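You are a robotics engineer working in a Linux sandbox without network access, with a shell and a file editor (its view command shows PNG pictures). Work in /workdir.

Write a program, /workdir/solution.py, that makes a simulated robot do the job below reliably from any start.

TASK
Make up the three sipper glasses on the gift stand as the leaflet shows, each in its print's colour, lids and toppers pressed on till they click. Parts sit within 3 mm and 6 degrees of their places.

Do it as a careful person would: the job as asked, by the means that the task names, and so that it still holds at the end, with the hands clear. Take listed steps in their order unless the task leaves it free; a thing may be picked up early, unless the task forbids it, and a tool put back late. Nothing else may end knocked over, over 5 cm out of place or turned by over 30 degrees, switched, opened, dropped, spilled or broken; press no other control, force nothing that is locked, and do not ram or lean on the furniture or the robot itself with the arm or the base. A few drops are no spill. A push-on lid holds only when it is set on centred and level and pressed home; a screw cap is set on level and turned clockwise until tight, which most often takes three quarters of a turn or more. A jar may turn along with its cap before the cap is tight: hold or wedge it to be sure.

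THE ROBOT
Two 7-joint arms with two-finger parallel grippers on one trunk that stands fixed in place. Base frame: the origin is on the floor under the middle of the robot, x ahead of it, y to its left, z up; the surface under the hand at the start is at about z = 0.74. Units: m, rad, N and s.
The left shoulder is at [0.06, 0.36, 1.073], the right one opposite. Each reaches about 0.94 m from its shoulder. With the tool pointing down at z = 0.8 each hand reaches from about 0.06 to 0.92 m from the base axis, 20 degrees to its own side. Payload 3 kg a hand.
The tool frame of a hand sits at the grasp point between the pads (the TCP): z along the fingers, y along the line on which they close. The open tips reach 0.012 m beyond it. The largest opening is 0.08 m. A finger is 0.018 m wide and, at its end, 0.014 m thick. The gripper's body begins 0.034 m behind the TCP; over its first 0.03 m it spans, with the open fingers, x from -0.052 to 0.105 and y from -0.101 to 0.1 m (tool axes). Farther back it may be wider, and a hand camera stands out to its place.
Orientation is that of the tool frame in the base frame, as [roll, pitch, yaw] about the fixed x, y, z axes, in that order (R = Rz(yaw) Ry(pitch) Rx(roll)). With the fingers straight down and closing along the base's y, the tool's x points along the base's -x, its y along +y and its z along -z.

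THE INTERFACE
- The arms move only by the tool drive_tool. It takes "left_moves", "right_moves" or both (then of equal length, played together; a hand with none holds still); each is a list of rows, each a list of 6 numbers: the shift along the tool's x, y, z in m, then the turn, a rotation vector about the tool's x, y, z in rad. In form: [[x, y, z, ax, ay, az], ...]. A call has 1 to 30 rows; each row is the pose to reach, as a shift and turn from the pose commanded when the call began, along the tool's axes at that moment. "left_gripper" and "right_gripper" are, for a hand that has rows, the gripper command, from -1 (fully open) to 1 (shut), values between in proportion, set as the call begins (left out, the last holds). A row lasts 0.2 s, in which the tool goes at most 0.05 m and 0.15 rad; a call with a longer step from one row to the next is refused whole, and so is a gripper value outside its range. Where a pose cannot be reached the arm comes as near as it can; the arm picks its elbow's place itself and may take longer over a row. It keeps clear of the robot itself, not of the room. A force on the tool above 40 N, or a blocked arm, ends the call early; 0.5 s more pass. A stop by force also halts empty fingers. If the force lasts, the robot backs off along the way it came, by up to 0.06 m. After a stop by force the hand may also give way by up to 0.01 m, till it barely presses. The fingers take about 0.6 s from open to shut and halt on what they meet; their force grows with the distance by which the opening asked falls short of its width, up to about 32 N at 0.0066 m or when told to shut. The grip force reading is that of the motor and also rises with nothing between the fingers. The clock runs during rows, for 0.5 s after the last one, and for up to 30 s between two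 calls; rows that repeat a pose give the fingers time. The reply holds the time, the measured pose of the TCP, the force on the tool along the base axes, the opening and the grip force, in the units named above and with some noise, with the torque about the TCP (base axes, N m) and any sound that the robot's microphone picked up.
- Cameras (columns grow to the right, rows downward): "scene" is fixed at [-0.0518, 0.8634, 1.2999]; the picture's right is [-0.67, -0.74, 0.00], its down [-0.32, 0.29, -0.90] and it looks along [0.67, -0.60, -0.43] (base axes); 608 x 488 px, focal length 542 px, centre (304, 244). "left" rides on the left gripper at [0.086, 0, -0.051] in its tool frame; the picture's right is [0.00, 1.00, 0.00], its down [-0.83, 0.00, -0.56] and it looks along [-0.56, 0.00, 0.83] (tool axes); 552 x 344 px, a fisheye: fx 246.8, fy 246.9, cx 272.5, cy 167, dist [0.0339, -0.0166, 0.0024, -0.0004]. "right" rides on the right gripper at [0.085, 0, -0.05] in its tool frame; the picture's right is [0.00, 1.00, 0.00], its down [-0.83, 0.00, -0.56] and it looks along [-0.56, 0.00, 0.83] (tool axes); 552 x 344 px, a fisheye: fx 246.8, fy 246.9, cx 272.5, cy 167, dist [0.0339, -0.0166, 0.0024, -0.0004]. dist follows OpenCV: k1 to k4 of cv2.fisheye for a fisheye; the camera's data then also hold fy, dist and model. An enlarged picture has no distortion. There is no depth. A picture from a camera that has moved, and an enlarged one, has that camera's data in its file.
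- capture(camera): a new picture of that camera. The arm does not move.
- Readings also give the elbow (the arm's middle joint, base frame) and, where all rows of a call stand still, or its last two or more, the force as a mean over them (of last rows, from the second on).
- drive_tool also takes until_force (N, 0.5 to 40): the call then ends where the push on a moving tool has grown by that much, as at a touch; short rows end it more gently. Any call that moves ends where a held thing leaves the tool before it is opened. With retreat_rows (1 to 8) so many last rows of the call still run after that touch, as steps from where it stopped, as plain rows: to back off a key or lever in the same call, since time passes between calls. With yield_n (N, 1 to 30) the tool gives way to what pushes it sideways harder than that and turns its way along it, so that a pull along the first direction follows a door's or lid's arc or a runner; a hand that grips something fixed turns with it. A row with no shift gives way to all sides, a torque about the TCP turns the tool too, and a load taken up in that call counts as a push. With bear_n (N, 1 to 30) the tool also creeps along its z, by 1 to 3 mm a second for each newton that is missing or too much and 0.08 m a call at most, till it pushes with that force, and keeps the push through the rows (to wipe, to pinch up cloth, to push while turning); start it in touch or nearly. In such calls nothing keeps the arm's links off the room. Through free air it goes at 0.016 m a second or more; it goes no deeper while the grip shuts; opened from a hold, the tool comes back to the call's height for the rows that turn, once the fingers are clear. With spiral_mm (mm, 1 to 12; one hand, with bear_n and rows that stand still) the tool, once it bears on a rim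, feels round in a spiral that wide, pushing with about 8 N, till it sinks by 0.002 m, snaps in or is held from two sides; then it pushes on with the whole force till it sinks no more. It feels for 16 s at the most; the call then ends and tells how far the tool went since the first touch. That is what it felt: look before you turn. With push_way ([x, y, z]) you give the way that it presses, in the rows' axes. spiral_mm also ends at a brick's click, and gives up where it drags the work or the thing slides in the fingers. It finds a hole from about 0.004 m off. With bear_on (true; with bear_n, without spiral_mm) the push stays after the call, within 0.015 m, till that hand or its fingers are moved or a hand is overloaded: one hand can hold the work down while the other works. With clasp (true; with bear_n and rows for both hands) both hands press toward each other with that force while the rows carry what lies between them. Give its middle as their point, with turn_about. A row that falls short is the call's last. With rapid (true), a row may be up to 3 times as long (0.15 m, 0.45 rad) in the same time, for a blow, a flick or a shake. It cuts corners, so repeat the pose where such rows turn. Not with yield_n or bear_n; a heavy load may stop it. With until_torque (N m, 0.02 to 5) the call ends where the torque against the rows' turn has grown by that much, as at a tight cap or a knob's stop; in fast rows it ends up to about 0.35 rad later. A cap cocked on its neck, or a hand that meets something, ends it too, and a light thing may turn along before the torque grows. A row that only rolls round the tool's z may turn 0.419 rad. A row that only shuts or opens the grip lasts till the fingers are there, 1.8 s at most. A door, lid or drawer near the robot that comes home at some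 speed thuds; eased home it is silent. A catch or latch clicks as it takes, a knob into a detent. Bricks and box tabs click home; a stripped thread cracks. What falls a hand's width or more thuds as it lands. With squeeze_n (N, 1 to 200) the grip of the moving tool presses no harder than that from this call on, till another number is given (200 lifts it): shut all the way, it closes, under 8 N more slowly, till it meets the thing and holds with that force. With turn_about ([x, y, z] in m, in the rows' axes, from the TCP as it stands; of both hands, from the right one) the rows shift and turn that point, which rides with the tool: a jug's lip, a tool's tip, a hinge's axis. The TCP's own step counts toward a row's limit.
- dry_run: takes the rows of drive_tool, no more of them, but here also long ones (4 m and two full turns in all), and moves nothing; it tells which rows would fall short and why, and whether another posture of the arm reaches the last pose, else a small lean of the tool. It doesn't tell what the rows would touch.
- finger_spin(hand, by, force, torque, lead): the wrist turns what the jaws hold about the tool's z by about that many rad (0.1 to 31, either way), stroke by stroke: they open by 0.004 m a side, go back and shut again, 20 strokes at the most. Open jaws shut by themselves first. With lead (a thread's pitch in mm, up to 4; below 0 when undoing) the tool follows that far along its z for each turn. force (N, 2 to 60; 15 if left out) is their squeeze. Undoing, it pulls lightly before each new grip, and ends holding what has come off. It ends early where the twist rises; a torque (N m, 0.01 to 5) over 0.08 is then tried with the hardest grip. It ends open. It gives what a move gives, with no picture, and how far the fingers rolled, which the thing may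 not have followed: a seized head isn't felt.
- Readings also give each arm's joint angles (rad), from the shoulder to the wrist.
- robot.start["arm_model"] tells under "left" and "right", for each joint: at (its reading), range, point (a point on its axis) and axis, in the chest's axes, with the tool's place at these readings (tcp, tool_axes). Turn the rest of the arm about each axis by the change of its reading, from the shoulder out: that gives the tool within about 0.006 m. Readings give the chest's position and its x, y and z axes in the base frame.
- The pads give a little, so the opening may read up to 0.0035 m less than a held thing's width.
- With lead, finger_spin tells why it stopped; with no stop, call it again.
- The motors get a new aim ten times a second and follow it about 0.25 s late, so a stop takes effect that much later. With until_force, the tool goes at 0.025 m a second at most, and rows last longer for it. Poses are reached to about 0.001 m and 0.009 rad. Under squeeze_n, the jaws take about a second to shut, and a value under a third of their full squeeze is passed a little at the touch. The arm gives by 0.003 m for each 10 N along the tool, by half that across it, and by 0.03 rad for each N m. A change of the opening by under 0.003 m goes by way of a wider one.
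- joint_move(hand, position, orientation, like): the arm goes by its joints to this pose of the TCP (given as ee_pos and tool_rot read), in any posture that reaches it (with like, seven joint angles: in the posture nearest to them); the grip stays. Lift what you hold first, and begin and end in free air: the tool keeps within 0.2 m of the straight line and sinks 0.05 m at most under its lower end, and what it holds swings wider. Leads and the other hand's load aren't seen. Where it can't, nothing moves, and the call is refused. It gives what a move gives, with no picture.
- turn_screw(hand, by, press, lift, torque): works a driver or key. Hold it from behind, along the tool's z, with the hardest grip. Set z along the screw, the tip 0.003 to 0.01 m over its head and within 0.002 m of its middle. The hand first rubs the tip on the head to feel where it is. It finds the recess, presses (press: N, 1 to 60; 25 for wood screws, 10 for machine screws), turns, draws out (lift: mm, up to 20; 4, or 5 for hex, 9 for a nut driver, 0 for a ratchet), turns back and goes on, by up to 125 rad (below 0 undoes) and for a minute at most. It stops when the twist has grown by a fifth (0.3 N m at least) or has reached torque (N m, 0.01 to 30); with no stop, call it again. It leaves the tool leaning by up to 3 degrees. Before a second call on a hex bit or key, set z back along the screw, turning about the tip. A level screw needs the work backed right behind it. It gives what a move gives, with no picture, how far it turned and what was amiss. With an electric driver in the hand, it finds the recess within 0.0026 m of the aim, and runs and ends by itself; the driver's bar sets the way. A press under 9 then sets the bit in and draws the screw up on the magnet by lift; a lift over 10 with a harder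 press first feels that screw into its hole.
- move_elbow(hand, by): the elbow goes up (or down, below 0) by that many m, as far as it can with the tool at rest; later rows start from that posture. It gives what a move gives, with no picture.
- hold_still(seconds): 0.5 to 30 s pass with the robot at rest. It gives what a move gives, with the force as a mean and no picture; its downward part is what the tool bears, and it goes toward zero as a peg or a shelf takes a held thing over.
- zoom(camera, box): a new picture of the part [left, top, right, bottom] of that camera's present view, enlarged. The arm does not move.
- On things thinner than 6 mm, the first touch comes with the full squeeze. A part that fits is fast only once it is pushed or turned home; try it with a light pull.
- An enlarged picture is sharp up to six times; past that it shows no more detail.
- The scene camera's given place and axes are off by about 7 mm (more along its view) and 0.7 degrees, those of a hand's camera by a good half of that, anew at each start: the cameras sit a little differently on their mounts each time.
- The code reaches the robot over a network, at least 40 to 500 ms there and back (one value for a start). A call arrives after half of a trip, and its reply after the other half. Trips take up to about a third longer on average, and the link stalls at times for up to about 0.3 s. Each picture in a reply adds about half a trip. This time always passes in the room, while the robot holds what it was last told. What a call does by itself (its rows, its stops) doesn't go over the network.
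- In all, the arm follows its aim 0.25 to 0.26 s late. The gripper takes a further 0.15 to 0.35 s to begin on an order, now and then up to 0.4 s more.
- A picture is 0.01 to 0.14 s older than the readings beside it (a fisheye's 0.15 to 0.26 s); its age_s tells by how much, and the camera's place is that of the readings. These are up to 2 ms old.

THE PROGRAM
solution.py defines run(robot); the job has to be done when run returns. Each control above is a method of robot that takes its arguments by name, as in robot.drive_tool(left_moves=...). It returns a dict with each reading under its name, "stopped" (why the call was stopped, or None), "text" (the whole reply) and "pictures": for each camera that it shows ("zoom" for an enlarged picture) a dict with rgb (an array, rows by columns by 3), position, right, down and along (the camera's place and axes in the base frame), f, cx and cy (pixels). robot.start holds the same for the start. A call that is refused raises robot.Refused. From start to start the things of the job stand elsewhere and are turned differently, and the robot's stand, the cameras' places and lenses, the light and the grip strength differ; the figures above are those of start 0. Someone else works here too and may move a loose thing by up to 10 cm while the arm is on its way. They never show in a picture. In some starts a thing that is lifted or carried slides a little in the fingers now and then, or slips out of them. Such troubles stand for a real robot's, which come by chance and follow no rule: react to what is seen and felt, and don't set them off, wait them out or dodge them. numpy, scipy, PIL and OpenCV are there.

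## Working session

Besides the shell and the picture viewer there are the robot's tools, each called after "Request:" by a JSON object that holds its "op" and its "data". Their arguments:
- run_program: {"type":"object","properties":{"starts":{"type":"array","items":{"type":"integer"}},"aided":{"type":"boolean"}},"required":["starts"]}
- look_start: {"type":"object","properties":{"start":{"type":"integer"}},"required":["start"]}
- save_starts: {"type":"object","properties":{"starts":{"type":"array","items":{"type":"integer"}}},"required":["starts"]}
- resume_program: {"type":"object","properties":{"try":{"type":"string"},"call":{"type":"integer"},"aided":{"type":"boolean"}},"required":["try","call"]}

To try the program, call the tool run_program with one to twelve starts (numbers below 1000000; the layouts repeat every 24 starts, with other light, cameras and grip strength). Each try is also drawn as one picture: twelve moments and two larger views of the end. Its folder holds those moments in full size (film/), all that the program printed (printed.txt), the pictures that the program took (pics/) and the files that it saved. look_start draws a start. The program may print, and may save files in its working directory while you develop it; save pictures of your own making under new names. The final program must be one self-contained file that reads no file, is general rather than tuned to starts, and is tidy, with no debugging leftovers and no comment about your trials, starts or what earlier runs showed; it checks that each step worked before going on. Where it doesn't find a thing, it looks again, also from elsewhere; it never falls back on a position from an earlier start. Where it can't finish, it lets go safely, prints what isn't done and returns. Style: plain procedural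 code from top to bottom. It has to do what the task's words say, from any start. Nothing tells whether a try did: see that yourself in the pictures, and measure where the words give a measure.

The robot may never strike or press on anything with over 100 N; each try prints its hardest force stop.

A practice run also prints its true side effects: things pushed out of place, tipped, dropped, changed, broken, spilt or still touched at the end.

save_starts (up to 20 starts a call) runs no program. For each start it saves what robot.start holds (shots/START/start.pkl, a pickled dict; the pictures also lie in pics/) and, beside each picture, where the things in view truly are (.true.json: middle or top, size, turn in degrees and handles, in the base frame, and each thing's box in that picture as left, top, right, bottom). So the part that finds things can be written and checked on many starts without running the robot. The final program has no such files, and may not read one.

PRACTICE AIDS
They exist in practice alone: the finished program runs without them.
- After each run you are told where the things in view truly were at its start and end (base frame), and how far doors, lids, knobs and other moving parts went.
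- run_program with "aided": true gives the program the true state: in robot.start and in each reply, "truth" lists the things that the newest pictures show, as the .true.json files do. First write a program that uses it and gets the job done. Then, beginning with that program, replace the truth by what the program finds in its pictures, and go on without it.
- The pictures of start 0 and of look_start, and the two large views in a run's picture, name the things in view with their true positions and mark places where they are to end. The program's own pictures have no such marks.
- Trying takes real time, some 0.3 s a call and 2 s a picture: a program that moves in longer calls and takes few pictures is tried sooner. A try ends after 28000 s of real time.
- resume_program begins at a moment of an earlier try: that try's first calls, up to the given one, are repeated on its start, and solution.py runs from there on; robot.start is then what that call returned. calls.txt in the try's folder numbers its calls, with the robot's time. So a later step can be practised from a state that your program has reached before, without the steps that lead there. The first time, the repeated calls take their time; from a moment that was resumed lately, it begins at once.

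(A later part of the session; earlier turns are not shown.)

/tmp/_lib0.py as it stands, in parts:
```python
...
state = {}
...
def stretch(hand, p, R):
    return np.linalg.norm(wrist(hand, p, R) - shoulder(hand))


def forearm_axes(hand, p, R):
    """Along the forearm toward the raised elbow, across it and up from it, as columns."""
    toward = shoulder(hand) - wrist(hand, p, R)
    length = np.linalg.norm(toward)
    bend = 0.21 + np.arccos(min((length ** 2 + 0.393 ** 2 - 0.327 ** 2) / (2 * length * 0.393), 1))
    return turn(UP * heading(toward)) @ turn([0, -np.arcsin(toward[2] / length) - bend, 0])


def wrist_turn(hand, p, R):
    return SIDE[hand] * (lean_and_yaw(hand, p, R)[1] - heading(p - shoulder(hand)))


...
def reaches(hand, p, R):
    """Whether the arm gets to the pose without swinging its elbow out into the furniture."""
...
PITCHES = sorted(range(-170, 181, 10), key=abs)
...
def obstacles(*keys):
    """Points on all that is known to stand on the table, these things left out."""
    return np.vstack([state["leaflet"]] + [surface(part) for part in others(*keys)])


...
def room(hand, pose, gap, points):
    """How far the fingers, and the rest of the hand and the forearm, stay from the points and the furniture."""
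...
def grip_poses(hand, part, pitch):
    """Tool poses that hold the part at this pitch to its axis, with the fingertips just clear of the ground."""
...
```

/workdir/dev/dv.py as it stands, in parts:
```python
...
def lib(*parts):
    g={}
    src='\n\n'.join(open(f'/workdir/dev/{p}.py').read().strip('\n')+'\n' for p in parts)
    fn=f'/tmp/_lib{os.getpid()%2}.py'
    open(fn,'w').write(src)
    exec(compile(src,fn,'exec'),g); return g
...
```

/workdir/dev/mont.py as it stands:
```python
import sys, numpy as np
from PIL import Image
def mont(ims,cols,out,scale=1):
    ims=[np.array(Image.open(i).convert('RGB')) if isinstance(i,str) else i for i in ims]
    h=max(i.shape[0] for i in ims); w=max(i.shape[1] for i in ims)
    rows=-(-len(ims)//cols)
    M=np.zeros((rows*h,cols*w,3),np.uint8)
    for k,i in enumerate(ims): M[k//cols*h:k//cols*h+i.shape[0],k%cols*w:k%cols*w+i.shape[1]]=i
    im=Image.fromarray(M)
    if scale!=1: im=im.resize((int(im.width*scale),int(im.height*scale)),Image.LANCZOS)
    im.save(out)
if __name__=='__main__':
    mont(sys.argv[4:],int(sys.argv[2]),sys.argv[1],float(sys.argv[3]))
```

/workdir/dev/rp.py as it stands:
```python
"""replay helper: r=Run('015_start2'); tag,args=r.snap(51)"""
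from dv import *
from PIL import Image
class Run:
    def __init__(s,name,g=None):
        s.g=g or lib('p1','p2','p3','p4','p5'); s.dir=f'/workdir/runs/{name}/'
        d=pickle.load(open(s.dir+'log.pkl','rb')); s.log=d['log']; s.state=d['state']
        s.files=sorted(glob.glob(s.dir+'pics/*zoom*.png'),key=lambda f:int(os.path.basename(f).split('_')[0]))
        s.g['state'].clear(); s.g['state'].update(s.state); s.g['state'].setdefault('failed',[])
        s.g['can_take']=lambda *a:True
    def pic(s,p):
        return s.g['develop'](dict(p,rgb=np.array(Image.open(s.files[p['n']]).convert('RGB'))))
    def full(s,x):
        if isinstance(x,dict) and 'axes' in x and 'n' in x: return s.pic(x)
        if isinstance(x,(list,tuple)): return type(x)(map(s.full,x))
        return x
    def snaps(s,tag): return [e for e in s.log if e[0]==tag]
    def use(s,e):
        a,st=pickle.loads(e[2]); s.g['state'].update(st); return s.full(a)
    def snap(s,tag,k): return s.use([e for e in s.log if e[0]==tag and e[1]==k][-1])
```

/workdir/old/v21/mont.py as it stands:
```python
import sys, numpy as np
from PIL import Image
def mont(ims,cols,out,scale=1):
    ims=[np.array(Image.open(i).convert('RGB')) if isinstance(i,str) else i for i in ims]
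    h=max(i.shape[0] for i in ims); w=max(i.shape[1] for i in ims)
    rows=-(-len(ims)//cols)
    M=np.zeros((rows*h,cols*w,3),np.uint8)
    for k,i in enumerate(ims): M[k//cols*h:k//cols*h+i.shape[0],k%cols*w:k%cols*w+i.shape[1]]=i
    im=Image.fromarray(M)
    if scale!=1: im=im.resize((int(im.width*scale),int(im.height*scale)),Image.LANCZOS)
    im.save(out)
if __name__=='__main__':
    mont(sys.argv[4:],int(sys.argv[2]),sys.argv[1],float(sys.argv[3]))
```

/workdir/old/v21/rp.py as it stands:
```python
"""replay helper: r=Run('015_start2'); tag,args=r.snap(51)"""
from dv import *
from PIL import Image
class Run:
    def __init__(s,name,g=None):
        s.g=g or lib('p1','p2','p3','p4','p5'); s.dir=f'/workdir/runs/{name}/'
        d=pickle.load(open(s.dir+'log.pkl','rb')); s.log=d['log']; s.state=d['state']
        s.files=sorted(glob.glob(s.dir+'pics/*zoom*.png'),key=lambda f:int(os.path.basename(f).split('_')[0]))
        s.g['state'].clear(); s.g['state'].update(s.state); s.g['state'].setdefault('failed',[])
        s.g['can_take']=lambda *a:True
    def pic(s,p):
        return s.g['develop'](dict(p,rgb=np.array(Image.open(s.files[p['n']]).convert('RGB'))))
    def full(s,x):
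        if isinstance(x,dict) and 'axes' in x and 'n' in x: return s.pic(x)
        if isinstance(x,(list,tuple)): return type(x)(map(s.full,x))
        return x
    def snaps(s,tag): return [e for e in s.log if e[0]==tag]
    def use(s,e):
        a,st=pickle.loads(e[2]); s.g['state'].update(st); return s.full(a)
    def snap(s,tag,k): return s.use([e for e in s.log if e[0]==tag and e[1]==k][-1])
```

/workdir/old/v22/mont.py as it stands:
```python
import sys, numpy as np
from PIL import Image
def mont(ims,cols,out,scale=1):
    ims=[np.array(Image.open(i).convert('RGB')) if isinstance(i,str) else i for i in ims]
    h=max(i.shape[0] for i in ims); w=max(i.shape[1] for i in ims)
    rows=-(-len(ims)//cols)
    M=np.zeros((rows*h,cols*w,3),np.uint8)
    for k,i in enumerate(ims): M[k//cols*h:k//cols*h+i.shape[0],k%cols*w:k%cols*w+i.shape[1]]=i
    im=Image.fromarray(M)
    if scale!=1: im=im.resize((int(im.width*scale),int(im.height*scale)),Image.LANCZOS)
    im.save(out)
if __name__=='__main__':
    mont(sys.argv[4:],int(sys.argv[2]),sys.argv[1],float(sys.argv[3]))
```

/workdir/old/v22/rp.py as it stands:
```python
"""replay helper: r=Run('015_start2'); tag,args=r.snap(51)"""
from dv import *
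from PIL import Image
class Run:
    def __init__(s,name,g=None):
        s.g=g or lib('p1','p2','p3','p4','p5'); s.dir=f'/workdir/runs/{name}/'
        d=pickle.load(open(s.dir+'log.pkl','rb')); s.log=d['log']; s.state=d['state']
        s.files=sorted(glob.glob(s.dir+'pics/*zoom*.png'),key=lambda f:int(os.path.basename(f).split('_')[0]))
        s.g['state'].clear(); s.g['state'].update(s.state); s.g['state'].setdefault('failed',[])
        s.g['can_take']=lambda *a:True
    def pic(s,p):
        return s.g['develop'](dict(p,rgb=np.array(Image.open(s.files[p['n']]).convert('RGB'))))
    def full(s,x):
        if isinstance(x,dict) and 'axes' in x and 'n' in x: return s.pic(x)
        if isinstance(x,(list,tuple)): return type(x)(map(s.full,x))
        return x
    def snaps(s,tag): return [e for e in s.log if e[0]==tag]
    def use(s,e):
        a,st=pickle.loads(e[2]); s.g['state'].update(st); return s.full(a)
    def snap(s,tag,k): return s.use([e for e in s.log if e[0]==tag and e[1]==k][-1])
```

Request:
{"op": "run_program", "data": {"starts": [12,13,14,15,16,17,18,19]}}

```text
start 12: the program ran to its end; ended at 1732 s after 905 calls; force stops 0; side effects: none; picture: runs/023_start12/film.png
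truly, at the start (base frame, m): gift stand middle [0.78, 0.156, 0.749], turned 178.0 degrees; purple glass boot middle [0.858, 0.599, 0.751], turned -160.0 degrees; sipper glass middle [0.832, 0.318, 0.783], turned -88.0 degrees; purple straw middle [0.786, -0.175, 0.815], turned 0.0 degrees; pink glass boot middle [0.716, 0.503, 0.76], turned 170.0 degrees; sipper glass middle [0.584, 0.643, 0.765], turned 10.0 degrees; pink straw middle [0.606, -0.175, 0.815], turned 0.0 degrees; yellow glass boot middle [0.589, 0.231, 0.751], turned -97.0 degrees; sipper glass middle [0.624, 0.448, 0.792], turned -179.0 degrees; yellow straw middle [0.696, -0.175, 0.815], turned 0.0 degrees; purple sipper lid middle [0.624, -0.084, 0.758], turned 119.0 degrees; purple straw topper middle [0.779, -0.054, 0.758], turned 56.0 degrees; pink sipper lid middle [0.528, -0.057, 0.749], turned -91.0 degrees; pink straw topper middle [0.817, 0.042, 0.749], turned 106.0 degrees; yellow sipper lid middle [0.842, -0.192, 0.755], turned 9.0 degrees; yellow straw topper middle [0.592, -0.245, 0.749], turned -94.0 degrees
truly, at the end (base frame, m): gift stand middle [0.78, 0.156, 0.749], turned 178.0 degrees; purple glass boot middle [0.863, 0.153, 0.763], turned 152.0 degrees; sipper glass middle [0.862, 0.153, 0.798], turned -90.0 degrees; purple straw middle [0.786, -0.175, 0.815], turned 0.0 degrees; pink glass boot middle [0.78, 0.157, 0.763], turned 153.0 degrees; sipper glass middle [0.779, 0.157, 0.798], turned -73.0 degrees; pink straw middle [0.606, -0.175, 0.815], turned 0.0 degrees; yellow glass boot middle [0.698, 0.158, 0.763], turned -102.0 degrees; sipper glass middle [0.698, 0.157, 0.798], turned 149.0 degrees; yellow straw middle [0.696, -0.175, 0.815], turned 0.0 degrees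; purple sipper lid middle [0.862, 0.153, 0.843], turned 163.0 degrees; purple straw topper middle [0.779, -0.054, 0.758], turned 56.0 degrees; pink sipper lid middle [0.779, 0.157, 0.843], turned -69.0 degrees; pink straw topper middle [0.817, 0.042, 0.749], turned 106.0 degrees; yellow sipper lid middle [0.842, -0.192, 0.755], turned 9.0 degrees; yellow straw topper middle [0.592, -0.245, 0.749], turned -94.0 degrees
Not done: the yellow lid is not in its place.
Not done: the purple straw is not in its place.
Not done: the pink straw is not in its place.
Not done: the yellow straw is not in its place.
Not done: the purple topper is not in its place.
Not done: the pink topper is not in its place.
Not done: the yellow topper is not in its place.

start 13: the program ran to its end; ended at 1155 s after 749 calls; force stops 0; side effects: none; picture: runs/023_start13/film.png
truly, at the start (base frame, m): gift stand middle [0.627, 0.074, 0.749], turned -94.0 degrees; purple glass boot middle [0.666, 0.507, 0.751], turned -19.0 degrees; sipper glass middle [0.476, 0.149, 0.783], turned -81.0 degrees; purple straw middle [0.686, -0.275, 0.815], turned 0.0 degrees; pink glass boot middle [0.457, 0.522, 0.751], turned 19.0 degrees; sipper glass middle [0.429, 0.333, 0.765], turned -91.0 degrees; pink straw middle [0.506, -0.275, 0.815], turned 0.0 degrees; yellow glass boot middle [0.737, 0.163, 0.751], turned -162.0 degrees; sipper glass middle [0.702, 0.39, 0.792], turned 23.0 degrees; yellow straw middle [0.596, -0.275, 0.815], turned 0.0 degrees; purple sipper lid middle [0.503, 0.005, 0.749], turned -145.0 degrees; purple straw topper middle [0.542, -0.249, 0.758], turned -92.0 degrees; pink sipper lid middle [0.691, -0.217, 0.758], turned 17.0 degrees;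 pink straw topper middle [0.763, 0.074, 0.749], turned 64.0 degrees; yellow sipper lid middle [0.743, -0.014, 0.749], turned 84.0 degrees; yellow straw topper middle [0.651, -0.314, 0.749], turned 166.0 degrees
truly, at the end (base frame, m): gift stand middle [0.627, 0.074, 0.749], turned -94.0 degrees; purple glass boot middle [0.633, 0.157, 0.763], turned -38.0 degrees; sipper glass middle [0.633, 0.157, 0.798], turned -71.0 degrees; purple straw middle [0.632, 0.158, 0.826], turned 26.0 degrees; pink glass boot middle [0.627, 0.075, 0.763], turned -15.0 degrees; sipper glass middle [0.627, 0.075, 0.798], turned -60.0 degrees; pink straw middle [0.626, 0.075, 0.826], turned 27.0 degrees; yellow glass boot middle [0.622, -0.007, 0.763], turned 148.0 degrees; sipper glass middle [0.623, -0.007, 0.798], turned -71.0 degrees; yellow straw middle [0.622, -0.007, 0.826], turned 27.0 degrees; purple sipper lid middle [0.633, 0.157, 0.843], turned -170.0 degrees; purple straw topper middle [0.633, 0.157, 0.891], turned -34.0 degrees; pink sipper lid middle [0.627, 0.075, 0.843], turned -2.0 degrees; pink straw topper middle [0.628, 0.074, 0.891], turned 25.0 degrees; yellow sipper lid middle [0.623, -0.007, 0.843], turned -18.0 degrees; yellow straw topper middle [0.622, -0.007, 0.891], turned 147.0 degrees

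start 14: the program ran to its end; ended at 560 s after 399 calls; force stops 0; side effects: none; picture: runs/023_start14/film.png
truly, at the start (base frame, m): gift stand middle [0.541, 0.093, 0.749], turned 103.0 degrees; purple glass boot middle [0.591, 0.295, 0.76], turned 173.0 degrees; sipper glass middle [0.698, 0.427, 0.792], turned -52.0 degrees; purple straw middle [0.736, -0.275, 0.815], turned 0.0 degrees; pink glass boot middle [0.863, 0.329, 0.751], turned 43.0 degrees; sipper glass middle [0.539, 0.536, 0.765], turned 179.0 degrees; pink straw middle [0.556, -0.275, 0.815], turned 0.0 degrees; yellow glass boot middle [0.743, 0.14, 0.751], turned 7.0 degrees; sipper glass middle [0.682, 0.285, 0.792], turned 102.0 degrees; yellow straw middle [0.646, -0.275, 0.815], turned 0.0 degrees; purple sipper lid middle [0.79, -0.2, 0.755], turned -100.0 degrees; purple straw topper middle [0.496, -0.129, 0.749], turned 154.0 degrees; pink sipper lid middle [0.619, -0.194, 0.758], turned 50.0 degrees; pink straw topper middle [0.871, -0.326, 0.749], turned 0.0 degrees; yellow sipper lid middle [0.724, -0.081, 0.755], turned -57.0 degrees; yellow straw topper middle [0.548, -0.144, 0.758], turned -90.0 degrees
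truly, at the end (base frame, m): gift stand middle [0.541, 0.093, 0.749], turned 103.0 degrees; purple glass boot middle [0.56, 0.013, 0.763], turned 135.0 degrees; sipper glass middle [0.56, 0.013, 0.798], turned -84.0 degrees; purple straw middle [0.736, -0.275, 0.815], turned 0.0 degrees; pink glass boot middle [0.542, 0.092, 0.763], turned -19.0 degrees; sipper glass middle [0.57, 0.511, 0.783], turned -61.0 degrees; pink straw middle [0.556, -0.275, 0.815], turned 0.0 degrees; yellow glass boot middle [0.523, 0.173, 0.763], turned 3.0 degrees; sipper glass middle [0.682, 0.285, 0.792], turned 102.0 degrees; yellow straw middle [0.646, -0.275, 0.815], turned 0.0 degrees; purple sipper lid middle [0.79, -0.2, 0.755], turned -100.0 degrees; purple straw topper middle [0.496, -0.129, 0.749], turned 154.0 degrees; pink sipper lid middle [0.619, -0.194, 0.758], turned 50.0 degrees; pink straw topper middle [0.871, -0.326, 0.749], turned 0.0 degrees; yellow sipper lid middle [0.724, -0.081, 0.755], turned -57.0 degrees; yellow straw topper middle [0.548, -0.144, 0.758], turned -90.0 degrees
~^^^^^
  File "solution.py", line 1680, in bring
    if not look_around():
           ~~~~~~~~~~~^^
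  File "solution.py", line 1472, in look_around
    find_glasses(pictures)
    ~~~~~~~~~~~~^^^^^^^^^^
  File "solution.py", line 1752, in <lambda>
    globals()[name] = lambda *a, **k: f(g, *a, **k)
                                      ~^^^^^^^^^^^^
  File "solution.py", line 1809, in _
    _snap('glasses', pictures); g(pictures); miss = [k for k in ORDER if k not in state['things']]
                                ~^^^^^^^^^^
  File "solution.py", line 1453, in find_glasses
    if seen["score"] < 0.7 * things[key]["score"]:
                             ~~~~~~~~~~~^^^^^^^^^
KeyError: 'score'

start 15: the program ran to its end; ended at 1710 s after 837 calls; force stops 0; side effects: none; picture: runs/023_start15/film.png
truly, at the start (base frame, m): gift stand middle [0.661, 0.069, 0.749], turned -88.0 degrees; purple glass boot middle [0.524, 0.474, 0.756], turned 160.0 degrees; sipper glass middle [0.743, 0.513, 0.783], turned -20.0 degrees; purple straw middle [0.736, -0.275, 0.815], turned 0.0 degrees; pink glass boot middle [0.778, 0.326, 0.76], turned 36.0 degrees; sipper glass middle [0.634, 0.511, 0.783], turned 159.0 degrees; pink straw middle [0.556, -0.275, 0.815], turned 0.0 degrees; yellow glass boot middle [0.53, 0.158, 0.751], turned -35.0 degrees; sipper glass middle [0.503, 0.049, 0.783], turned 82.0 degrees; yellow straw middle [0.646, -0.275, 0.815], turned 0.0 degrees; purple sipper lid middle [0.582, -0.409, 0.749], turned -18.0 degrees; purple straw topper middle [0.795, -0.178, 0.749], turned -18.0 degrees; pink sipper lid middle [0.476, -0.205, 0.749], turned -100.0 degrees; pink straw topper middle [0.772, 0.016, 0.749], turned -54.0 degrees; yellow sipper lid middle [0.917, -0.213, 0.749], turned -74.0 degrees; yellow straw topper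 middle [0.719, -0.092, 0.758], turned -47.0 degrees
truly, at the end (base frame, m): gift stand middle [0.661, 0.069, 0.749], turned -88.0 degrees; purple glass boot middle [0.659, 0.152, 0.763], turned 146.0 degrees; sipper glass middle [0.659, 0.152, 0.798], turned -48.0 degrees; purple straw middle [0.736, -0.275, 0.815], turned 0.0 degrees; pink glass boot middle [0.66, 0.069, 0.763], turned 7.0 degrees; sipper glass middle [0.66, 0.069, 0.798], turned 101.0 degrees; pink straw middle [0.556, -0.275, 0.815], turned 0.0 degrees; yellow glass boot middle [0.664, -0.014, 0.763], turned -59.0 degrees; sipper glass middle [0.663, -0.014, 0.798], turned 84.0 degrees; yellow straw middle [0.646, -0.275, 0.815], turned 0.0 degrees; purple sipper lid middle [0.659, 0.152, 0.843], turned -7.0 degrees; purple straw topper middle [0.795, -0.178, 0.749], turned -18.0 degrees; pink sipper lid middle [0.66, 0.069, 0.843], turned -52.0 degrees; pink straw topper middle [0.772, 0.016, 0.749], turned -54.0 degrees; yellow sipper lid middle [0.917, -0.213, 0.749], turned -74.0 degrees; yellow straw topper middle [0.719, -0.092, 0.758], turned -47.0 degrees
Not done: the yellow lid is not in its place.
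Not done: the purple straw is not in its place.
Not done: the pink straw is not in its place.
Not done: the yellow straw is not in its place.
Not done: the purple topper is not in its place.
Not done: the pink topper is not in its place.
Not done: the yellow topper is not in its place.

start 16: the program ran to its end; ended at 1049 s after 653 calls; force stops 0; side effects: none; picture: runs/023_start16/film.png
truly, at the start (base frame, m): gift stand middle [0.58, 0.212, 0.749], turned -180.0 degrees; purple glass boot middle [0.754, 0.318, 0.751], turned -1.0 degrees; sipper glass middle [0.701, 0.53, 0.792], turned 35.0 degrees; purple straw middle [0.7, -0.169, 0.815], turned -2.0 degrees; pink glass boot middle [0.716, 0.422, 0.76], turned 53.0 degrees; sipper glass middle [0.665, 0.63, 0.783], turned -129.0 degrees; pink straw middle [0.521, -0.164, 0.815], turned -2.0 degrees; yellow glass boot middle [0.435, 0.422, 0.756], turned -33.0 degrees; sipper glass middle [0.539, 0.403, 0.792], turned -106.0 degrees; yellow straw middle [0.61, -0.166, 0.815], turned -2.0 degrees; purple sipper lid middle [0.48, 0.088, 0.749], turned -51.0 degrees; purple straw topper middle [0.808, -0.255, 0.749], turned 151.0 degrees; pink sipper lid middle [0.445, -0.275, 0.749], turned -118.0 degrees; pink straw topper middle [0.793, -0.094, 0.749], turned 94.0 degrees; yellow sipper lid middle [0.698, -0.326, 0.749], turned 123.0 degrees; yellow straw topper middle [0.669, 0.085, 0.749], turned 111.0 degrees
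truly, at the end (base frame, m): gift stand middle [0.58, 0.212, 0.749], turned -180.0 degrees; purple glass boot middle [0.663, 0.212, 0.763], turned -10.0 degrees; sipper glass middle [0.663, 0.211, 0.798], turned 6.0 degrees; purple straw middle [0.662, 0.211, 0.826], turned 12.0 degrees; pink glass boot middle [0.581, 0.212, 0.763], turned 74.0 degrees; sipper glass middle [0.581, 0.211, 0.798], turned -173.0 degrees; pink straw middle [0.58, 0.211, 0.826], turned 23.0 degrees; yellow glass boot middle [0.499, 0.211, 0.763], turned -109.0 degrees; sipper glass middle [0.5, 0.212, 0.798], turned -120.0 degrees; yellow straw middle [0.5, 0.212, 0.826], turned 28.0 degrees; purple sipper lid middle [0.663, 0.211, 0.843], turned -36.0 degrees; purple straw topper middle [0.663, 0.211, 0.891], turned 120.0 degrees; pink sipper lid middle [0.581, 0.211, 0.843], turned -95.0 degrees; pink straw topper middle [0.58, 0.211, 0.891], turned 121.0 degrees; yellow sipper lid middle [0.5, 0.212, 0.843], turned 171.0 degrees; yellow straw topper middle [0.5, 0.212, 0.891], turned -180.0 degrees

start 17: the program ran to its end; ended at 1167 s after 639 calls; force stops 0; side effects: none; picture: runs/023_start17/film.png
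truly, at the start (base frame, m): gift stand middle [0.734, 0.115, 0.749], turned -120.0 degrees; purple glass boot middle [0.479, 0.189, 0.751], turned 175.0 degrees; sipper glass middle [0.767, 0.523, 0.765], turned 7.0 degrees; purple straw middle [0.739, -0.311, 0.815], turned -6.0 degrees; pink glass boot middle [0.552, 0.242, 0.756], turned -88.0 degrees; sipper glass middle [0.547, 0.517, 0.783], turned 45.0 degrees; pink straw middle [0.56, -0.291, 0.815], turned -6.0 degrees; yellow glass boot middle [0.629, 0.325, 0.76], turned 30.0 degrees; sipper glass middle [0.685, 0.446, 0.792], turned 146.0 degrees; yellow straw middle [0.65, -0.301, 0.815], turned -6.0 degrees; purple sipper lid middle [0.789, -0.222, 0.758], turned -158.0 degrees; purple straw topper middle [0.598, 0.002, 0.749], turned -68.0 degrees; pink sipper lid middle [0.563, 0.141, 0.749], turned 27.0 degrees; pink straw topper middle [0.728, -0.054, 0.749], turned -20.0 degrees; yellow sipper lid middle [0.509, -0.227, 0.754], turned 162.0 degrees; yellow straw topper middle [0.805, -0.048, 0.749], turned 172.0 degrees
truly, at the end (base frame, m): gift stand middle [0.734, 0.115, 0.749], turned -120.0 degrees; purple glass boot middle [0.776, 0.186, 0.763], turned 159.0 degrees; sipper glass middle [0.777, 0.186, 0.798], turned -45.0 degrees; purple straw middle [0.777, 0.186, 0.826], turned -97.0 degrees; pink glass boot middle [0.733, 0.114, 0.763], turned -2.0 degrees; sipper glass middle [0.733, 0.114, 0.798], turned -45.0 degrees; pink straw middle [0.733, 0.114, 0.826], turned 7.0 degrees; yellow glass boot middle [0.692, 0.044, 0.763], turned -15.0 degrees; sipper glass middle [0.693, 0.044, 0.798], turned 71.0 degrees; yellow straw middle [0.692, 0.043, 0.826], turned 24.0 degrees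; purple sipper lid middle [0.777, 0.186, 0.843], turned -107.0 degrees; purple straw topper middle [0.777, 0.186, 0.891], turned -120.0 degrees; pink sipper lid middle [0.733, 0.114, 0.843], turned 3.0 degrees; pink straw topper middle [0.733, 0.114, 0.891], turned -59.0 degrees; yellow sipper lid middle [0.693, 0.044, 0.843], turned 97.0 degrees; yellow straw topper middle [0.693, 0.044, 0.891], turned -121.0 degrees

start 18: the program ran to its end; ended at 1201 s after 656 calls; force stops 0; side effects: none; picture: runs/023_start18/film.png
truly, at the start (base frame, m): gift stand middle [0.616, 0.185, 0.749], turned -90.0 degrees; purple glass boot middle [0.503, 0.32, 0.751], turned -162.0 degrees; sipper glass middle [0.727, 0.114, 0.783], turned 31.0 degrees; purple straw middle [0.651, -0.159, 0.815], turned 4.0 degrees; pink glass boot middle [0.781, 0.497, 0.756], turned -10.0 degrees; sipper glass middle [0.439, 0.611, 0.783], turned 16.0 degrees; pink straw middle [0.472, -0.172, 0.815], turned 4.0 degrees; yellow glass boot middle [0.478, 0.119, 0.751], turned -106.0 degrees; sipper glass middle [0.584, 0.567, 0.792], turned -152.0 degrees; yellow straw middle [0.561, -0.165, 0.815], turned 4.0 degrees; purple sipper lid middle [0.534, -0.292, 0.749], turned -78.0 degrees; purple straw topper middle [0.613, 0.022, 0.758], turned -89.0 degrees; pink sipper lid middle [0.547, -0.066, 0.758], turned 68.0 degrees; pink straw topper middle [0.75, 0.031, 0.749], turned -132.0 degrees; yellow sipper lid middle [0.706, -0.141, 0.755], turned -175.0 degrees; yellow straw topper middle [0.481, -0.004, 0.758], turned -66.0 degrees
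truly, at the end (base frame, m): gift stand middle [0.616, 0.185, 0.749], turned -90.0 degrees; purple glass boot middle [0.615, 0.267, 0.763], turned -162.0 degrees; sipper glass middle [0.614, 0.267, 0.798], turned 46.0 degrees; purple straw middle [0.613, 0.267, 0.826], turned 34.0 degrees; pink glass boot middle [0.616, 0.186, 0.763], turned -40.0 degrees; sipper glass middle [0.616, 0.185, 0.798], turned -59.0 degrees; pink straw middle [0.615, 0.185, 0.826], turned 34.0 degrees; yellow glass boot middle [0.616, 0.104, 0.763], turned -92.0 degrees; sipper glass middle [0.616, 0.104, 0.798], turned 149.0 degrees; yellow straw middle [0.615, 0.104, 0.826], turned 19.0 degrees; purple sipper lid middle [0.614, 0.267, 0.843], turned -97.0 degrees; purple straw topper middle [0.614, 0.267, 0.891], turned -150.0 degrees; pink sipper lid middle [0.616, 0.185, 0.843], turned 110.0 degrees; pink straw topper middle [0.615, 0.185, 0.891], turned -150.0 degrees; yellow sipper lid middle [0.616, 0.104, 0.843], turned -101.0 degrees; yellow straw topper middle [0.615, 0.105, 0.891], turned -30.0 degrees

start 19: the program ran to its end; ended at 714 s after 470 calls; force stops 0; side effects: none; picture: runs/023_start19/film.png
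truly, at the start (base frame, m): gift stand middle [0.733, 0.116, 0.749], turned -88.0 degrees; purple glass boot middle [0.847, 0.475, 0.757], turned -76.0 degrees; sipper glass middle [0.798, 0.39, 0.792], turned -96.0 degrees; purple straw middle [0.786, -0.225, 0.815], turned 0.0 degrees; pink glass boot middle [0.847, 0.058, 0.751], turned 179.0 degrees; sipper glass middle [0.58, 0.581, 0.765], turned 172.0 degrees; pink straw middle [0.606, -0.225, 0.815], turned 0.0 degrees; yellow glass boot middle [0.763, 0.567, 0.751], turned -92.0 degrees; sipper glass middle [0.604, 0.325, 0.792], turned -81.0 degrees; yellow straw middle [0.696, -0.225, 0.815], turned 0.0 degrees; purple sipper lid middle [0.646, -0.327, 0.749], turned 113.0 degrees; purple straw topper middle [0.824, 0.196, 0.749], turned 16.0 degrees; pink sipper lid middle [0.571, 0.05, 0.749], turned -47.0 degrees; pink straw topper middle [0.532, -0.256, 0.749], turned 58.0 degrees; yellow sipper lid middle [0.575, 0.141, 0.749], turned 127.0 degrees; yellow straw topper middle [0.669, -0.168, 0.758], turned -86.0 degrees
truly, at the end (base frame, m): gift stand middle [0.733, 0.117, 0.749], turned -87.0 degrees; purple glass boot middle [0.73, 0.199, 0.763], turned -79.0 degrees; sipper glass middle [0.73, 0.198, 0.798], turned -108.0 degrees; purple straw middle [0.786, -0.225, 0.815], turned 0.0 degrees; pink glass boot middle [0.733, 0.118, 0.763], turned 121.0 degrees; sipper glass middle [0.77, 0.45, 0.792], turned -113.0 degrees; pink straw middle [0.606, -0.225, 0.815], turned 0.0 degrees; yellow glass boot middle [0.737, 0.036, 0.763], turned -135.0 degrees; sipper glass middle [0.604, 0.325, 0.792], turned -81.0 degrees; yellow straw middle [0.696, -0.225, 0.815], turned 0.0 degrees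; purple sipper lid middle [0.646, -0.327, 0.749], turned 113.0 degrees; purple straw topper middle [0.824, 0.196, 0.749], turned 16.0 degrees; pink sipper lid middle [0.571, 0.05, 0.749], turned -47.0 degrees; pink straw topper middle [0.532, -0.256, 0.749], turned 58.0 degrees; yellow sipper lid middle [0.575, 0.141, 0.749], turned 127.0 degrees; yellow straw topper middle [0.669, -0.168, 0.758], turned -86.0 degrees
~^^^^^
  File "solution.py", line 1680, in bring
    if not look_around():
           ~~~~~~~~~~~^^
  File "solution.py", line 1472, in look_around
    find_glasses(pictures)
    ~~~~~~~~~~~~^^^^^^^^^^
  File "solution.py", line 1752, in <lambda>
    globals()[name] = lambda *a, **k: f(g, *a, **k)
                                      ~^^^^^^^^^^^^
  File "solution.py", line 1809, in _
    _snap('glasses', pictures); g(pictures); miss = [k for k in ORDER if k not in state['things']]
                                ~^^^^^^^^^^
  File "solution.py", line 1453, in find_glasses
    if seen["score"] < 0.7 * things[key]["score"]:
                             ~~~~~~~~~~~^^^^^^^^^
KeyError: 'score'
```

```bash
cd /workdir; for s in 12 15 14 19; do echo "== $s"; W=170 ./an 023 $s 22; done
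```

```text
== 12
97 mount left True [0.2 1.5 4.7] [-0.15 -0.08 0.17] n 8 res [0.3 0.7 1.1] yel boot sc53 tilt0.6 at [0.588 0.232 0.751] [0.58 0.23 0.75]
141 mount right True [-2.9 2. -0.8] [0.02 0.33 0.16] n 8 res [0.2 0.5 0.8] pin lid sc63 tilt1.0 at [ 0.527 -0.056 0.748] [ 0.53 -0.06 0.74]
196 !! no view
203 !! no job lid yellow
240 !! stock [ 0.49 1.18 -0.506 0.682] missing [] gye:75 gpu:77 gpi:60/90 s-:76 lpu:74 lpi:64 lye:58/18 bpu:62 bpi:59 bye:61 spu:67 spi:58 sye:60 tpu:55 tpi:57 tye:56
266 !! no job lid yellow
303 !! stock [ 0.49 1.18 -0.506 0.682] missing [] gye:75 gpu:77 gpi:60/90 s-:76 lpu:73 lpi:63 lye:59/18 bpu:60 bpi:58 bye:62 spu:68 spi:56 sye:58 tpu:54 tpi:55 tye:57
329 !! no job lid yellow
366 !! stock [ 0.49 1.18 -0.506 0.682] missing [] gye:75 gpu:77 gpi:60/90 s-:76 lpu:73 lpi:64 lye:59/19 bpu:63 bpi:59 bye:61 spu:68 spi:58 sye:57 tpu:53 tpi:56 tye:55
529 !! no job lid yellow
565 !! stock [ 0.49 1.18 -0.506 0.682] missing [] gye:75 gpu:77 gpi:60/90 s-:54 lpu:74 lpi:64 lye:58/18 spu:68 spi:60 sye:59 tpu:53 tpi:56 tye:56
592 !! no job lid yellow
628 !! stock [ 0.49 1.18 -0.51 0.682] missing [] gye:75 gpu:77 gpi:60/90 s-:54 lpu:74 lpi:63 lye:58/18 spu:68 spi:59 sye:59 tpu:55 tpi:56 tye:56
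655 !! no job lid yellow
692 !! stock [ 0.49 1.18 -0.506 0.682] missing [] gye:75 gpu:77 gpi:60/90 s-:54 lpu:72 lpi:63 lye:55/18 spu:62 spi:58 sye:56 tpu:52 tpi:57 tye:56
769 !! no view
806 !! grip pin glass sc47 tilt76.3 at [0.552 0.07 0.78 ] shift [-1.8 -1. 14.5] turn 13.9 d025
813 ! set down glass pink True tilt 90 [-0.9 -1.7 -4.6]
931 !! no job lid yellow
967 !! stock [ 0.49 1.18 -0.506 0.682] missing [] s-:54 lpu:75 lpi:64 lye:59/18 spu:68 spi:60 sye:60 tpu:55 tpi:55 tye:57
995 !! no job lid yellow
1033 !! stock [ 0.49 1.18 -0.51 0.682] missing [] s-:54 lpu:73 lpi:63 lye:59/18 spu:68 spi:57 sye:59 tpu:54 tpi:54 tye:55
== 15
97 mount left True [-2. -2.9 10.2] [-0.4 0.25 0.01] n 8 res [0.2 0.8 1.7] yel boot sc54 tilt0.8 at [0.529 0.159 0.752] [0.53 0.16 0.76]
137 mount right True [-2. 2.3 -9.4] [-0.28 -0.1 0.11] n 8 res [0.3 0.8 1.6] pin lid sc63 tilt1.6 at [ 0.475 -0.205 0.748] [ 0.47 -0.2 0.74]
201 !! no job lid yellow
238 !! stock [ 0.442 1.132 -0.582 0.582] missing [] gpi:91 gpu:65 gye:87 s-:70 lpu:68 lpi:65 lye:71 bpu:58/12 bpi:60 bye:64 spu:70 spi:55 sye:59 tpu:51 tpi:53 tye:53
263 !! no job lid yellow
300 !! stock [ 0.442 1.132 -0.578 0.582] missing [] gpi:91 gpu:65 gye:87 s-:69 lpu:67 lpi:65 lye:73 bpu:59/11 bpi:60 bye:63 spu:67 spi:54 sye:59 tpu:50 tpi:53 tye:53
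322 !! no job lid yellow
358 !! stock [ 0.442 1.132 -0.578 0.582] missing [] gpi:91 gpu:65 gye:87 s-:69 lpu:67 lpi:66 lye:71 bpu:59/11 bpi:58 bye:64 spu:67 spi:56 sye:56 tpu:50 tpi:51 tye:53
496 !! pick failed boot yellow left -41/0 > -16/0 stand None gap 0.0682 off [ 0.6 1.4 11.7] held [-0.9 0. 22.8]
534 !! stock [ 0.442 1.132 -0.578 0.582] missing [] gpi:91 gpu:65 gye:87 s-:64 lpu:68 lpi:64 lye:72 bye:60 spu:70 spi:57 sye:55 tpu:51 tpi:51 tye:53
609 !! no job lid yellow
646 !! stock [ 0.442 1.132 -0.582 0.582] missing [] gpi:91 gpu:65 gye:87 s-:63 lpu:67 lpi:65 lye:73 spu:71 spi:56 sye:56 tpu:52 tpi:53 tye:54
671 !! no job lid yellow
707 !! stock [ 0.442 1.132 -0.578 0.582] missing [] gpi:91 gpu:65 gye:87 s-:63 lpu:67 lpi:64 lye:74 spu:69 spi:54 sye:57 tpu:52 tpi:52 tye:53
733 !! no job lid yellow
769 !! stock [ 0.442 1.132 -0.578 0.582] missing [] gpi:91 gpu:65 gye:87 s-:63 lpu:67 lpi:63 lye:73 spu:68 spi:54 sye:60 tpu:51 tpi:53 tye:53
936 !! no job lid yellow
972 !! stock [ 0.442 1.132 -0.578 0.582] missing [] s-:63 lpu:69 lpi:63 lye:73 spu:68 spi:56 sye:59 tpu:52 tpi:51 tye:53
1000 !! no job lid yellow
1037 !! stock [ 0.442 1.132 -0.582 0.582] missing [] s-:63 lpu:68 lpi:65 lye:73 spu:70 spi:52 sye:60 tpu:50 tpi:54 tye:52
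1065 !! no job lid yellow
1102 !! stock [ 0.442 1.132 -0.578 0.582] missing [] s-:63 lpu:70 lpi:63 lye:73 spu:68 spi:53 sye:59 tpu:50 tpi:54 tye:53
== 14
97 mount left True [-1.2 4.5 0.2] [ 0.08 -0.04 -0.13] n 8 res [0.2 0.7 2. ] pur boot sc66 tilt0.3 at [0.591 0.295 0.761] [0.59 0.3 0.76]
137 mount right True [0.4 3.6 6.5] [ 0.04 -0.02 -0.2 ] n 8 res [0.2 0.9 1.5] pin lid sc66 tilt0.8 at [ 0.618 -0.194 0.757] [ 0.61 -0.19 0.76]
189 !! no view
398 !! no view
446 ! set down glass pink True tilt 90 [ 0.6 0.2 -1.4]
500 !! put aside glass pink holds True
511 !! grip pin glass sc83 tilt1.0 at [0.569 0.511 0.81 ] shift [-1.6 -0.5 3.6] turn 1.2 d028
519 ! set down glass pink True tilt 0 [0.7 0.3 0.2]
559 !! Traceback most recent call last:
559 ! END 4 pics 70 dry 140 elbow None jm 12 MB 447
== 19
115 mount left True [-3.5 1.4 2.6] [-0.01 0. -0.24] n 8 res [0.2 0.8 1.9] yel lid sc59 tilt1.3 at [0.575 0.14 0.749] [0.57 0.14 0.75]
152 !! no view
156 mount right True [-1.7 1.1 6.8] [-0.16 0.2 -0.28] n 7 res [0.1 0.8 1.9] pur lid sc59 tilt0.7 at [ 0.646 -0.328 0.748] [ 0.64 -0.33 0.75]
215 !! no view
272 ! set down boot purple True tilt 0 [ 0. -0.1 1. ]
428 !! PUSH boot yellow False 0.0 [0.7 1.5 6.5] 
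505 !! no view
588 ! set down glass pink True tilt 90 [-0.4 0.4 -1.3]
654 !! support None shift d034
654 !! put aside glass pink holds True
667 ! set down glass pink True tilt 0 [-1.1 -0. 0.2]
713 !! Traceback most recent call last:
713 ! END 4 pics 75 dry 180 elbow 1 jm 13 MB 432
```

```bash
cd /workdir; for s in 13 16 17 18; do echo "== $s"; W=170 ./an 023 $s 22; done
```

```text
== 13
101 mount left True [ 0.5 -3.4 -4.5] [-0.05 0.39 -0.22] n 8 res [0.2 0.7 0.9] pur lid sc75 tilt0.9 at [0.503 0.006 0.75 ] [0.51 0. 0.75]
146 mount right True [-2.2 -0.8 -0.9] [ 0.14 -0.1 -0.18] n 8 res [0.1 0.4 0.7] pin lid sc62 tilt1.9 at [ 0.692 -0.217 0.757] [ 0.69 -0.21 0.76]
328 !! examine left None d014
328 !! no job boot yellow
364 !! stock [ 0.398 1.088 -0.57 0.582] missing [] s-:61 gye:87 gpu:86 gpi:68/90 lpu:74 lpi:63 lye:66 bye:64 spu:54 spi:56 sye:44 tpu:54 tpi:55 tye:47
502 !! no view
576 !! drive: stopped in row 10 left hand: the held thing left the tool; the commanded pose is now the measured one 
579 !! move failed left [ 0.6 -0.051 0.891] [0.67 0.251 0.904] gap 0.0 
579 !! put aside glass yellow holds False
659 !! stock [ 0.398 1.088 -0.566 0.582] missing [] s-:70 lpu:75 lpi:64 lye:65 spu:53 spi:58 sye:42 tpu:54 tpi:55 tye:47 gye:83
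1154 ! END 15 pics 133 dry 169 elbow 4 jm 26 MB 500
== 16
72 !! no view
92 !! mount left False [ 1.3 -0.3 1.4] [-0.12 0.24 0.43] n 6 res [0.2 0.7 1.2] pur lid sc65 tilt11.2 at [0.48 0.087 0.747] [0.48 0.08 0.75]
123 mount left True [1.3 1.9 0.2] [0.05 0.18 0.49] n 8 res [0.2 0.6 1.1] pur boot sc51 tilt0.9 at [0.755 0.317 0.752] [0.75 0.31 0.75]
158 ! elbow drive_tool right [-0.0178 -0.4307 1.3817] [ 0.4 -0.5 -0.4 2.5 -0.2 1.1 -1.5] [0.4507 -0.3853 1.0808]
164 mount right True [ 1.6 -2.5 -0.9] [0. 0.18 0.5 ] n 8 res [0.3 0.9 1.5] pin lid sc67 tilt0.6 at [ 0.446 -0.276 0.748] [ 0.45 -0.28 0.75]
640 !! grip yel lid sc68 tilt0.3 at [0.487 0.256 0.867] shift [ 1.1 -2.6 2.8] turn 0.4 d045
829 !! examine right None d061
829 !! no job topper purple
879 !! stock [ 0.398 1.088 -0.51 0.682] missing [] s-:57 tpu:59 tpi:57 tye:52
1048 ! END 15 pics 126 dry 108 elbow 2 jm 24 MB 419
== 17
111 mount left True [ 1.1 -1.9 -2. ] [ 0.27 -0.32 -0.19] n 8 res [0.2 0.6 1.4] pur boot sc63 tilt0.6 at [0.478 0.189 0.752] [0.48 0.19 0.75]
157 mount right True [-0.2 0.3 4.6] [-0.26 -0.03 0.04] n 8 res [0.2 0.5 0.8] yel lid sc65 tilt15.1 at [ 0.508 -0.226 0.754] [ 0.5 -0.23 0.76]
217 !! no view
437 ! set down glass purple True tilt 0 [ 0.2 -0.6 1. ]
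641 ! set down lid purple True tilt 0 [-1.1 0.3 -0.8]
741 !! PUSH lid pink False 0.0 [ 1.4 -1.3 5.3] 
837 !! examine right pur straw sc46 tilt0.0 at [ 0.738 -0.309 0.815] moved 12.0 d057
1167 ! END 15 pics 116 dry 95 elbow 4 jm 23 MB 340
== 18
109 mount left True [ 2.1 -0.1 -0.3] [ 0.23 -0.05 0.29] n 8 res [0.1 0.4 0.9] yel boot sc55 tilt1.3 at [0.478 0.119 0.752] [0.48 0.12 0.75]
149 !! no view
153 mount right True [-0.1 1.8 -1.5] [ 0.22 -0.22 0.34] n 7 res [0.1 0.4 0.6] pur lid sc60 tilt1.0 at [ 0.535 -0.293 0.747] [ 0.54 -0.29 0.74]
272 !! PUSH boot purple False 0.0 [-0.4 -1.2 6.3] 
731 !! PUSH lid yellow False 0.0 [0.3 1.3 5.4] 
1018 !! pick failed topper pink left 13/0 > -12/0 straw pink gap 0.0 off [0.5 0. 0.9] held [0.5 0. 5.9]
1063 !! stock [ 0.398 1.088 -0.51 0.682] missing [] s-:68 tpi:57 tye:62/13
1125 !! PUSH topper pink False 0.0 [ 1.8 0.1 10.3] 
1200 ! END 15 pics 121 dry 102 elbow 2 jm 23 MB 438
```

```bash
cd /workdir; python3 dev/mont.py /tmp/m.png 2 1.3 runs/023_start12/film/00_*.png runs/023_start15/film/00_*.png; ls runs/023_start12/film; cat > /tmp/t.py <<'E'
from rp import *
g=lib('p1','p2','p3','p4','p5'); globals().update(g)
for s in (12,15):
    r=Run('023_start%d'%s,g); a,st=pickle.loads(r.snaps('pick')[0][2]); state.update(st); state['failed']=[]
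    key=('lid','yellow'); part=state['things'][key]; L=state['leaflet']; print(s,part['p'].round(3),part['R'][:,2].round(2),'leaflet foot',L[0].round(3),L[35*25].round(3),'top',L[24].round(3),state['table'])
    pts=obstacles(key); gap=.064; rows=[]
    for pitch in PITCHES:
        for c,P in grip_poses('right',part,pitch):
            f,b=room('right',P,gap,pts); F=forearm_axes('right',*P); _,sd,o=P[1][:,2]@F
            rows.append((reaches('right',*P),min(f-.0015,b-.006),pitch,f,b,stretch('right',*P),np.degrees(wrist_turn('right',*P)),sd,o,*P[1][:,2]))
    rows=np.array(rows); np.set_printoptions(suppress=True,precision=3,linewidth=200)
    for ok in (1,0):
        q=rows[(rows[:,0]==ok)&(rows[:,5]<.73)]; print(q[np.argsort(-q[:,1])][:6,1:])
E
./py /tmp/t.py
```

```text
00_0s.png
01_60s.png
02_100s.png
03_191s.png
04_278s.png
05_408s.png
06_561s.png
07_800s.png
08_1058s.png
09_1317s.png
10_1552s.png
11_1732s.png
12 [ 0.84  -0.192  0.753] [ 0.32 -0.01  0.95] leaflet foot [ 0.946 -0.065  0.74 ] [0.927 0.354 0.74 ] top [ 1.09  -0.059  0.991] (np.float64(0.4900000000000003), np.float64(1.1800000000000002), np.float64(-0.5059999999999998), np.float64(0.6820000000000013))
[[ -0.003 -20.      0.037   0.003   0.713  13.804   0.006  -0.871   0.024  -0.001  -1.   ]
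 [ -0.004 -40.      0.001   0.002   0.709 -50.584  -0.605  -0.669  -0.02    0.605  -0.796]
 [ -0.005 -20.      0.033   0.001   0.713   4.316  -0.054  -0.865   0.02    0.059  -0.998]
 [ -0.006 -20.      0.03    0.      0.705  13.939   0.006  -0.843   0.024  -0.001  -1.   ]
 [ -0.006 -20.      0.018   0.      0.705  -5.238  -0.114  -0.832   0.007   0.117  -0.993]
 [ -0.006 -20.      0.026   0.      0.713  -5.162  -0.114  -0.862   0.007   0.117  -0.993]]
[[  -0.004   40.       0.001    0.002    0.709  129.416   -0.605   -0.669   -0.02     0.605   -0.796]
 [  -0.006   60.       0.001    0.       0.692 -226.385   -0.805   -0.311    0.144    0.81    -0.568]
 [  -0.006   30.       0.003    0.       0.703 -212.494   -0.374   -0.723    0.038    0.382   -0.923]
 [  -0.006  -30.       0.022    0.       0.717   51.302    0.332   -0.861    0.077   -0.324   -0.943]
 [  -0.006   30.       0.001    0.       0.713 -222.128   -0.435   -0.779   -0.028    0.434   -0.9  ]
 [  -0.006  -40.       0.007    0.       0.721   59.682    0.511   -0.815    0.132   -0.496   -0.858]]
15 [ 0.917 -0.213  0.747] [ 0.01 -0.01  1.  ] leaflet foot [ 0.885 -0.12   0.74 ] [0.845 0.298 0.74 ] top [ 1.03  -0.106  0.991] (np.float64(0.4420000000000003), np.float64(1.1320000000000001), np.float64(-0.5779999999999998), np.float64(0.5820000000000012))
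[[  -0.021  -30.       0.025   -0.015    0.714   35.397    0.301   -0.537    0.443   -0.205   -0.873]
 [  -0.021   30.       0.025   -0.015    0.714 -144.603    0.301   -0.537    0.443   -0.205   -0.873]
 [  -0.022   50.       0.022   -0.016    0.708 -134.57     0.586   -0.23     0.62    -0.435   -0.653]
 [  -0.023  -30.       0.049   -0.017    0.714  -35.599   -0.322   -0.536    0.345    0.36    -0.867]
 [  -0.03   -50.       0.022   -0.024    0.708   45.43     0.586   -0.23     0.62    -0.435   -0.653]
 [  -0.031  -30.       0.029   -0.025    0.705   25.311    0.22    -0.443    0.473   -0.124   -0.872]]
[[  -0.02   -40.       0.023   -0.014    0.715   45.394    0.485   -0.441    0.518   -0.364   -0.775]
 [  -0.02    40.       0.023   -0.014    0.715 -134.606    0.485   -0.441    0.518   -0.364   -0.775]
 [  -0.023   30.       0.049   -0.017    0.714 -215.599   -0.322   -0.536    0.345    0.36    -0.867]
 [  -0.028   50.       0.028   -0.022    0.714 -134.922    0.582   -0.26     0.62    -0.435   -0.653]
 [  -0.032   30.       0.05    -0.026    0.705 -205.477   -0.242   -0.442    0.401    0.293   -0.868]
 [  -0.034   30.       0.053   -0.028    0.713 -205.25    -0.239   -0.486    0.401    0.293   -0.868]]
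```

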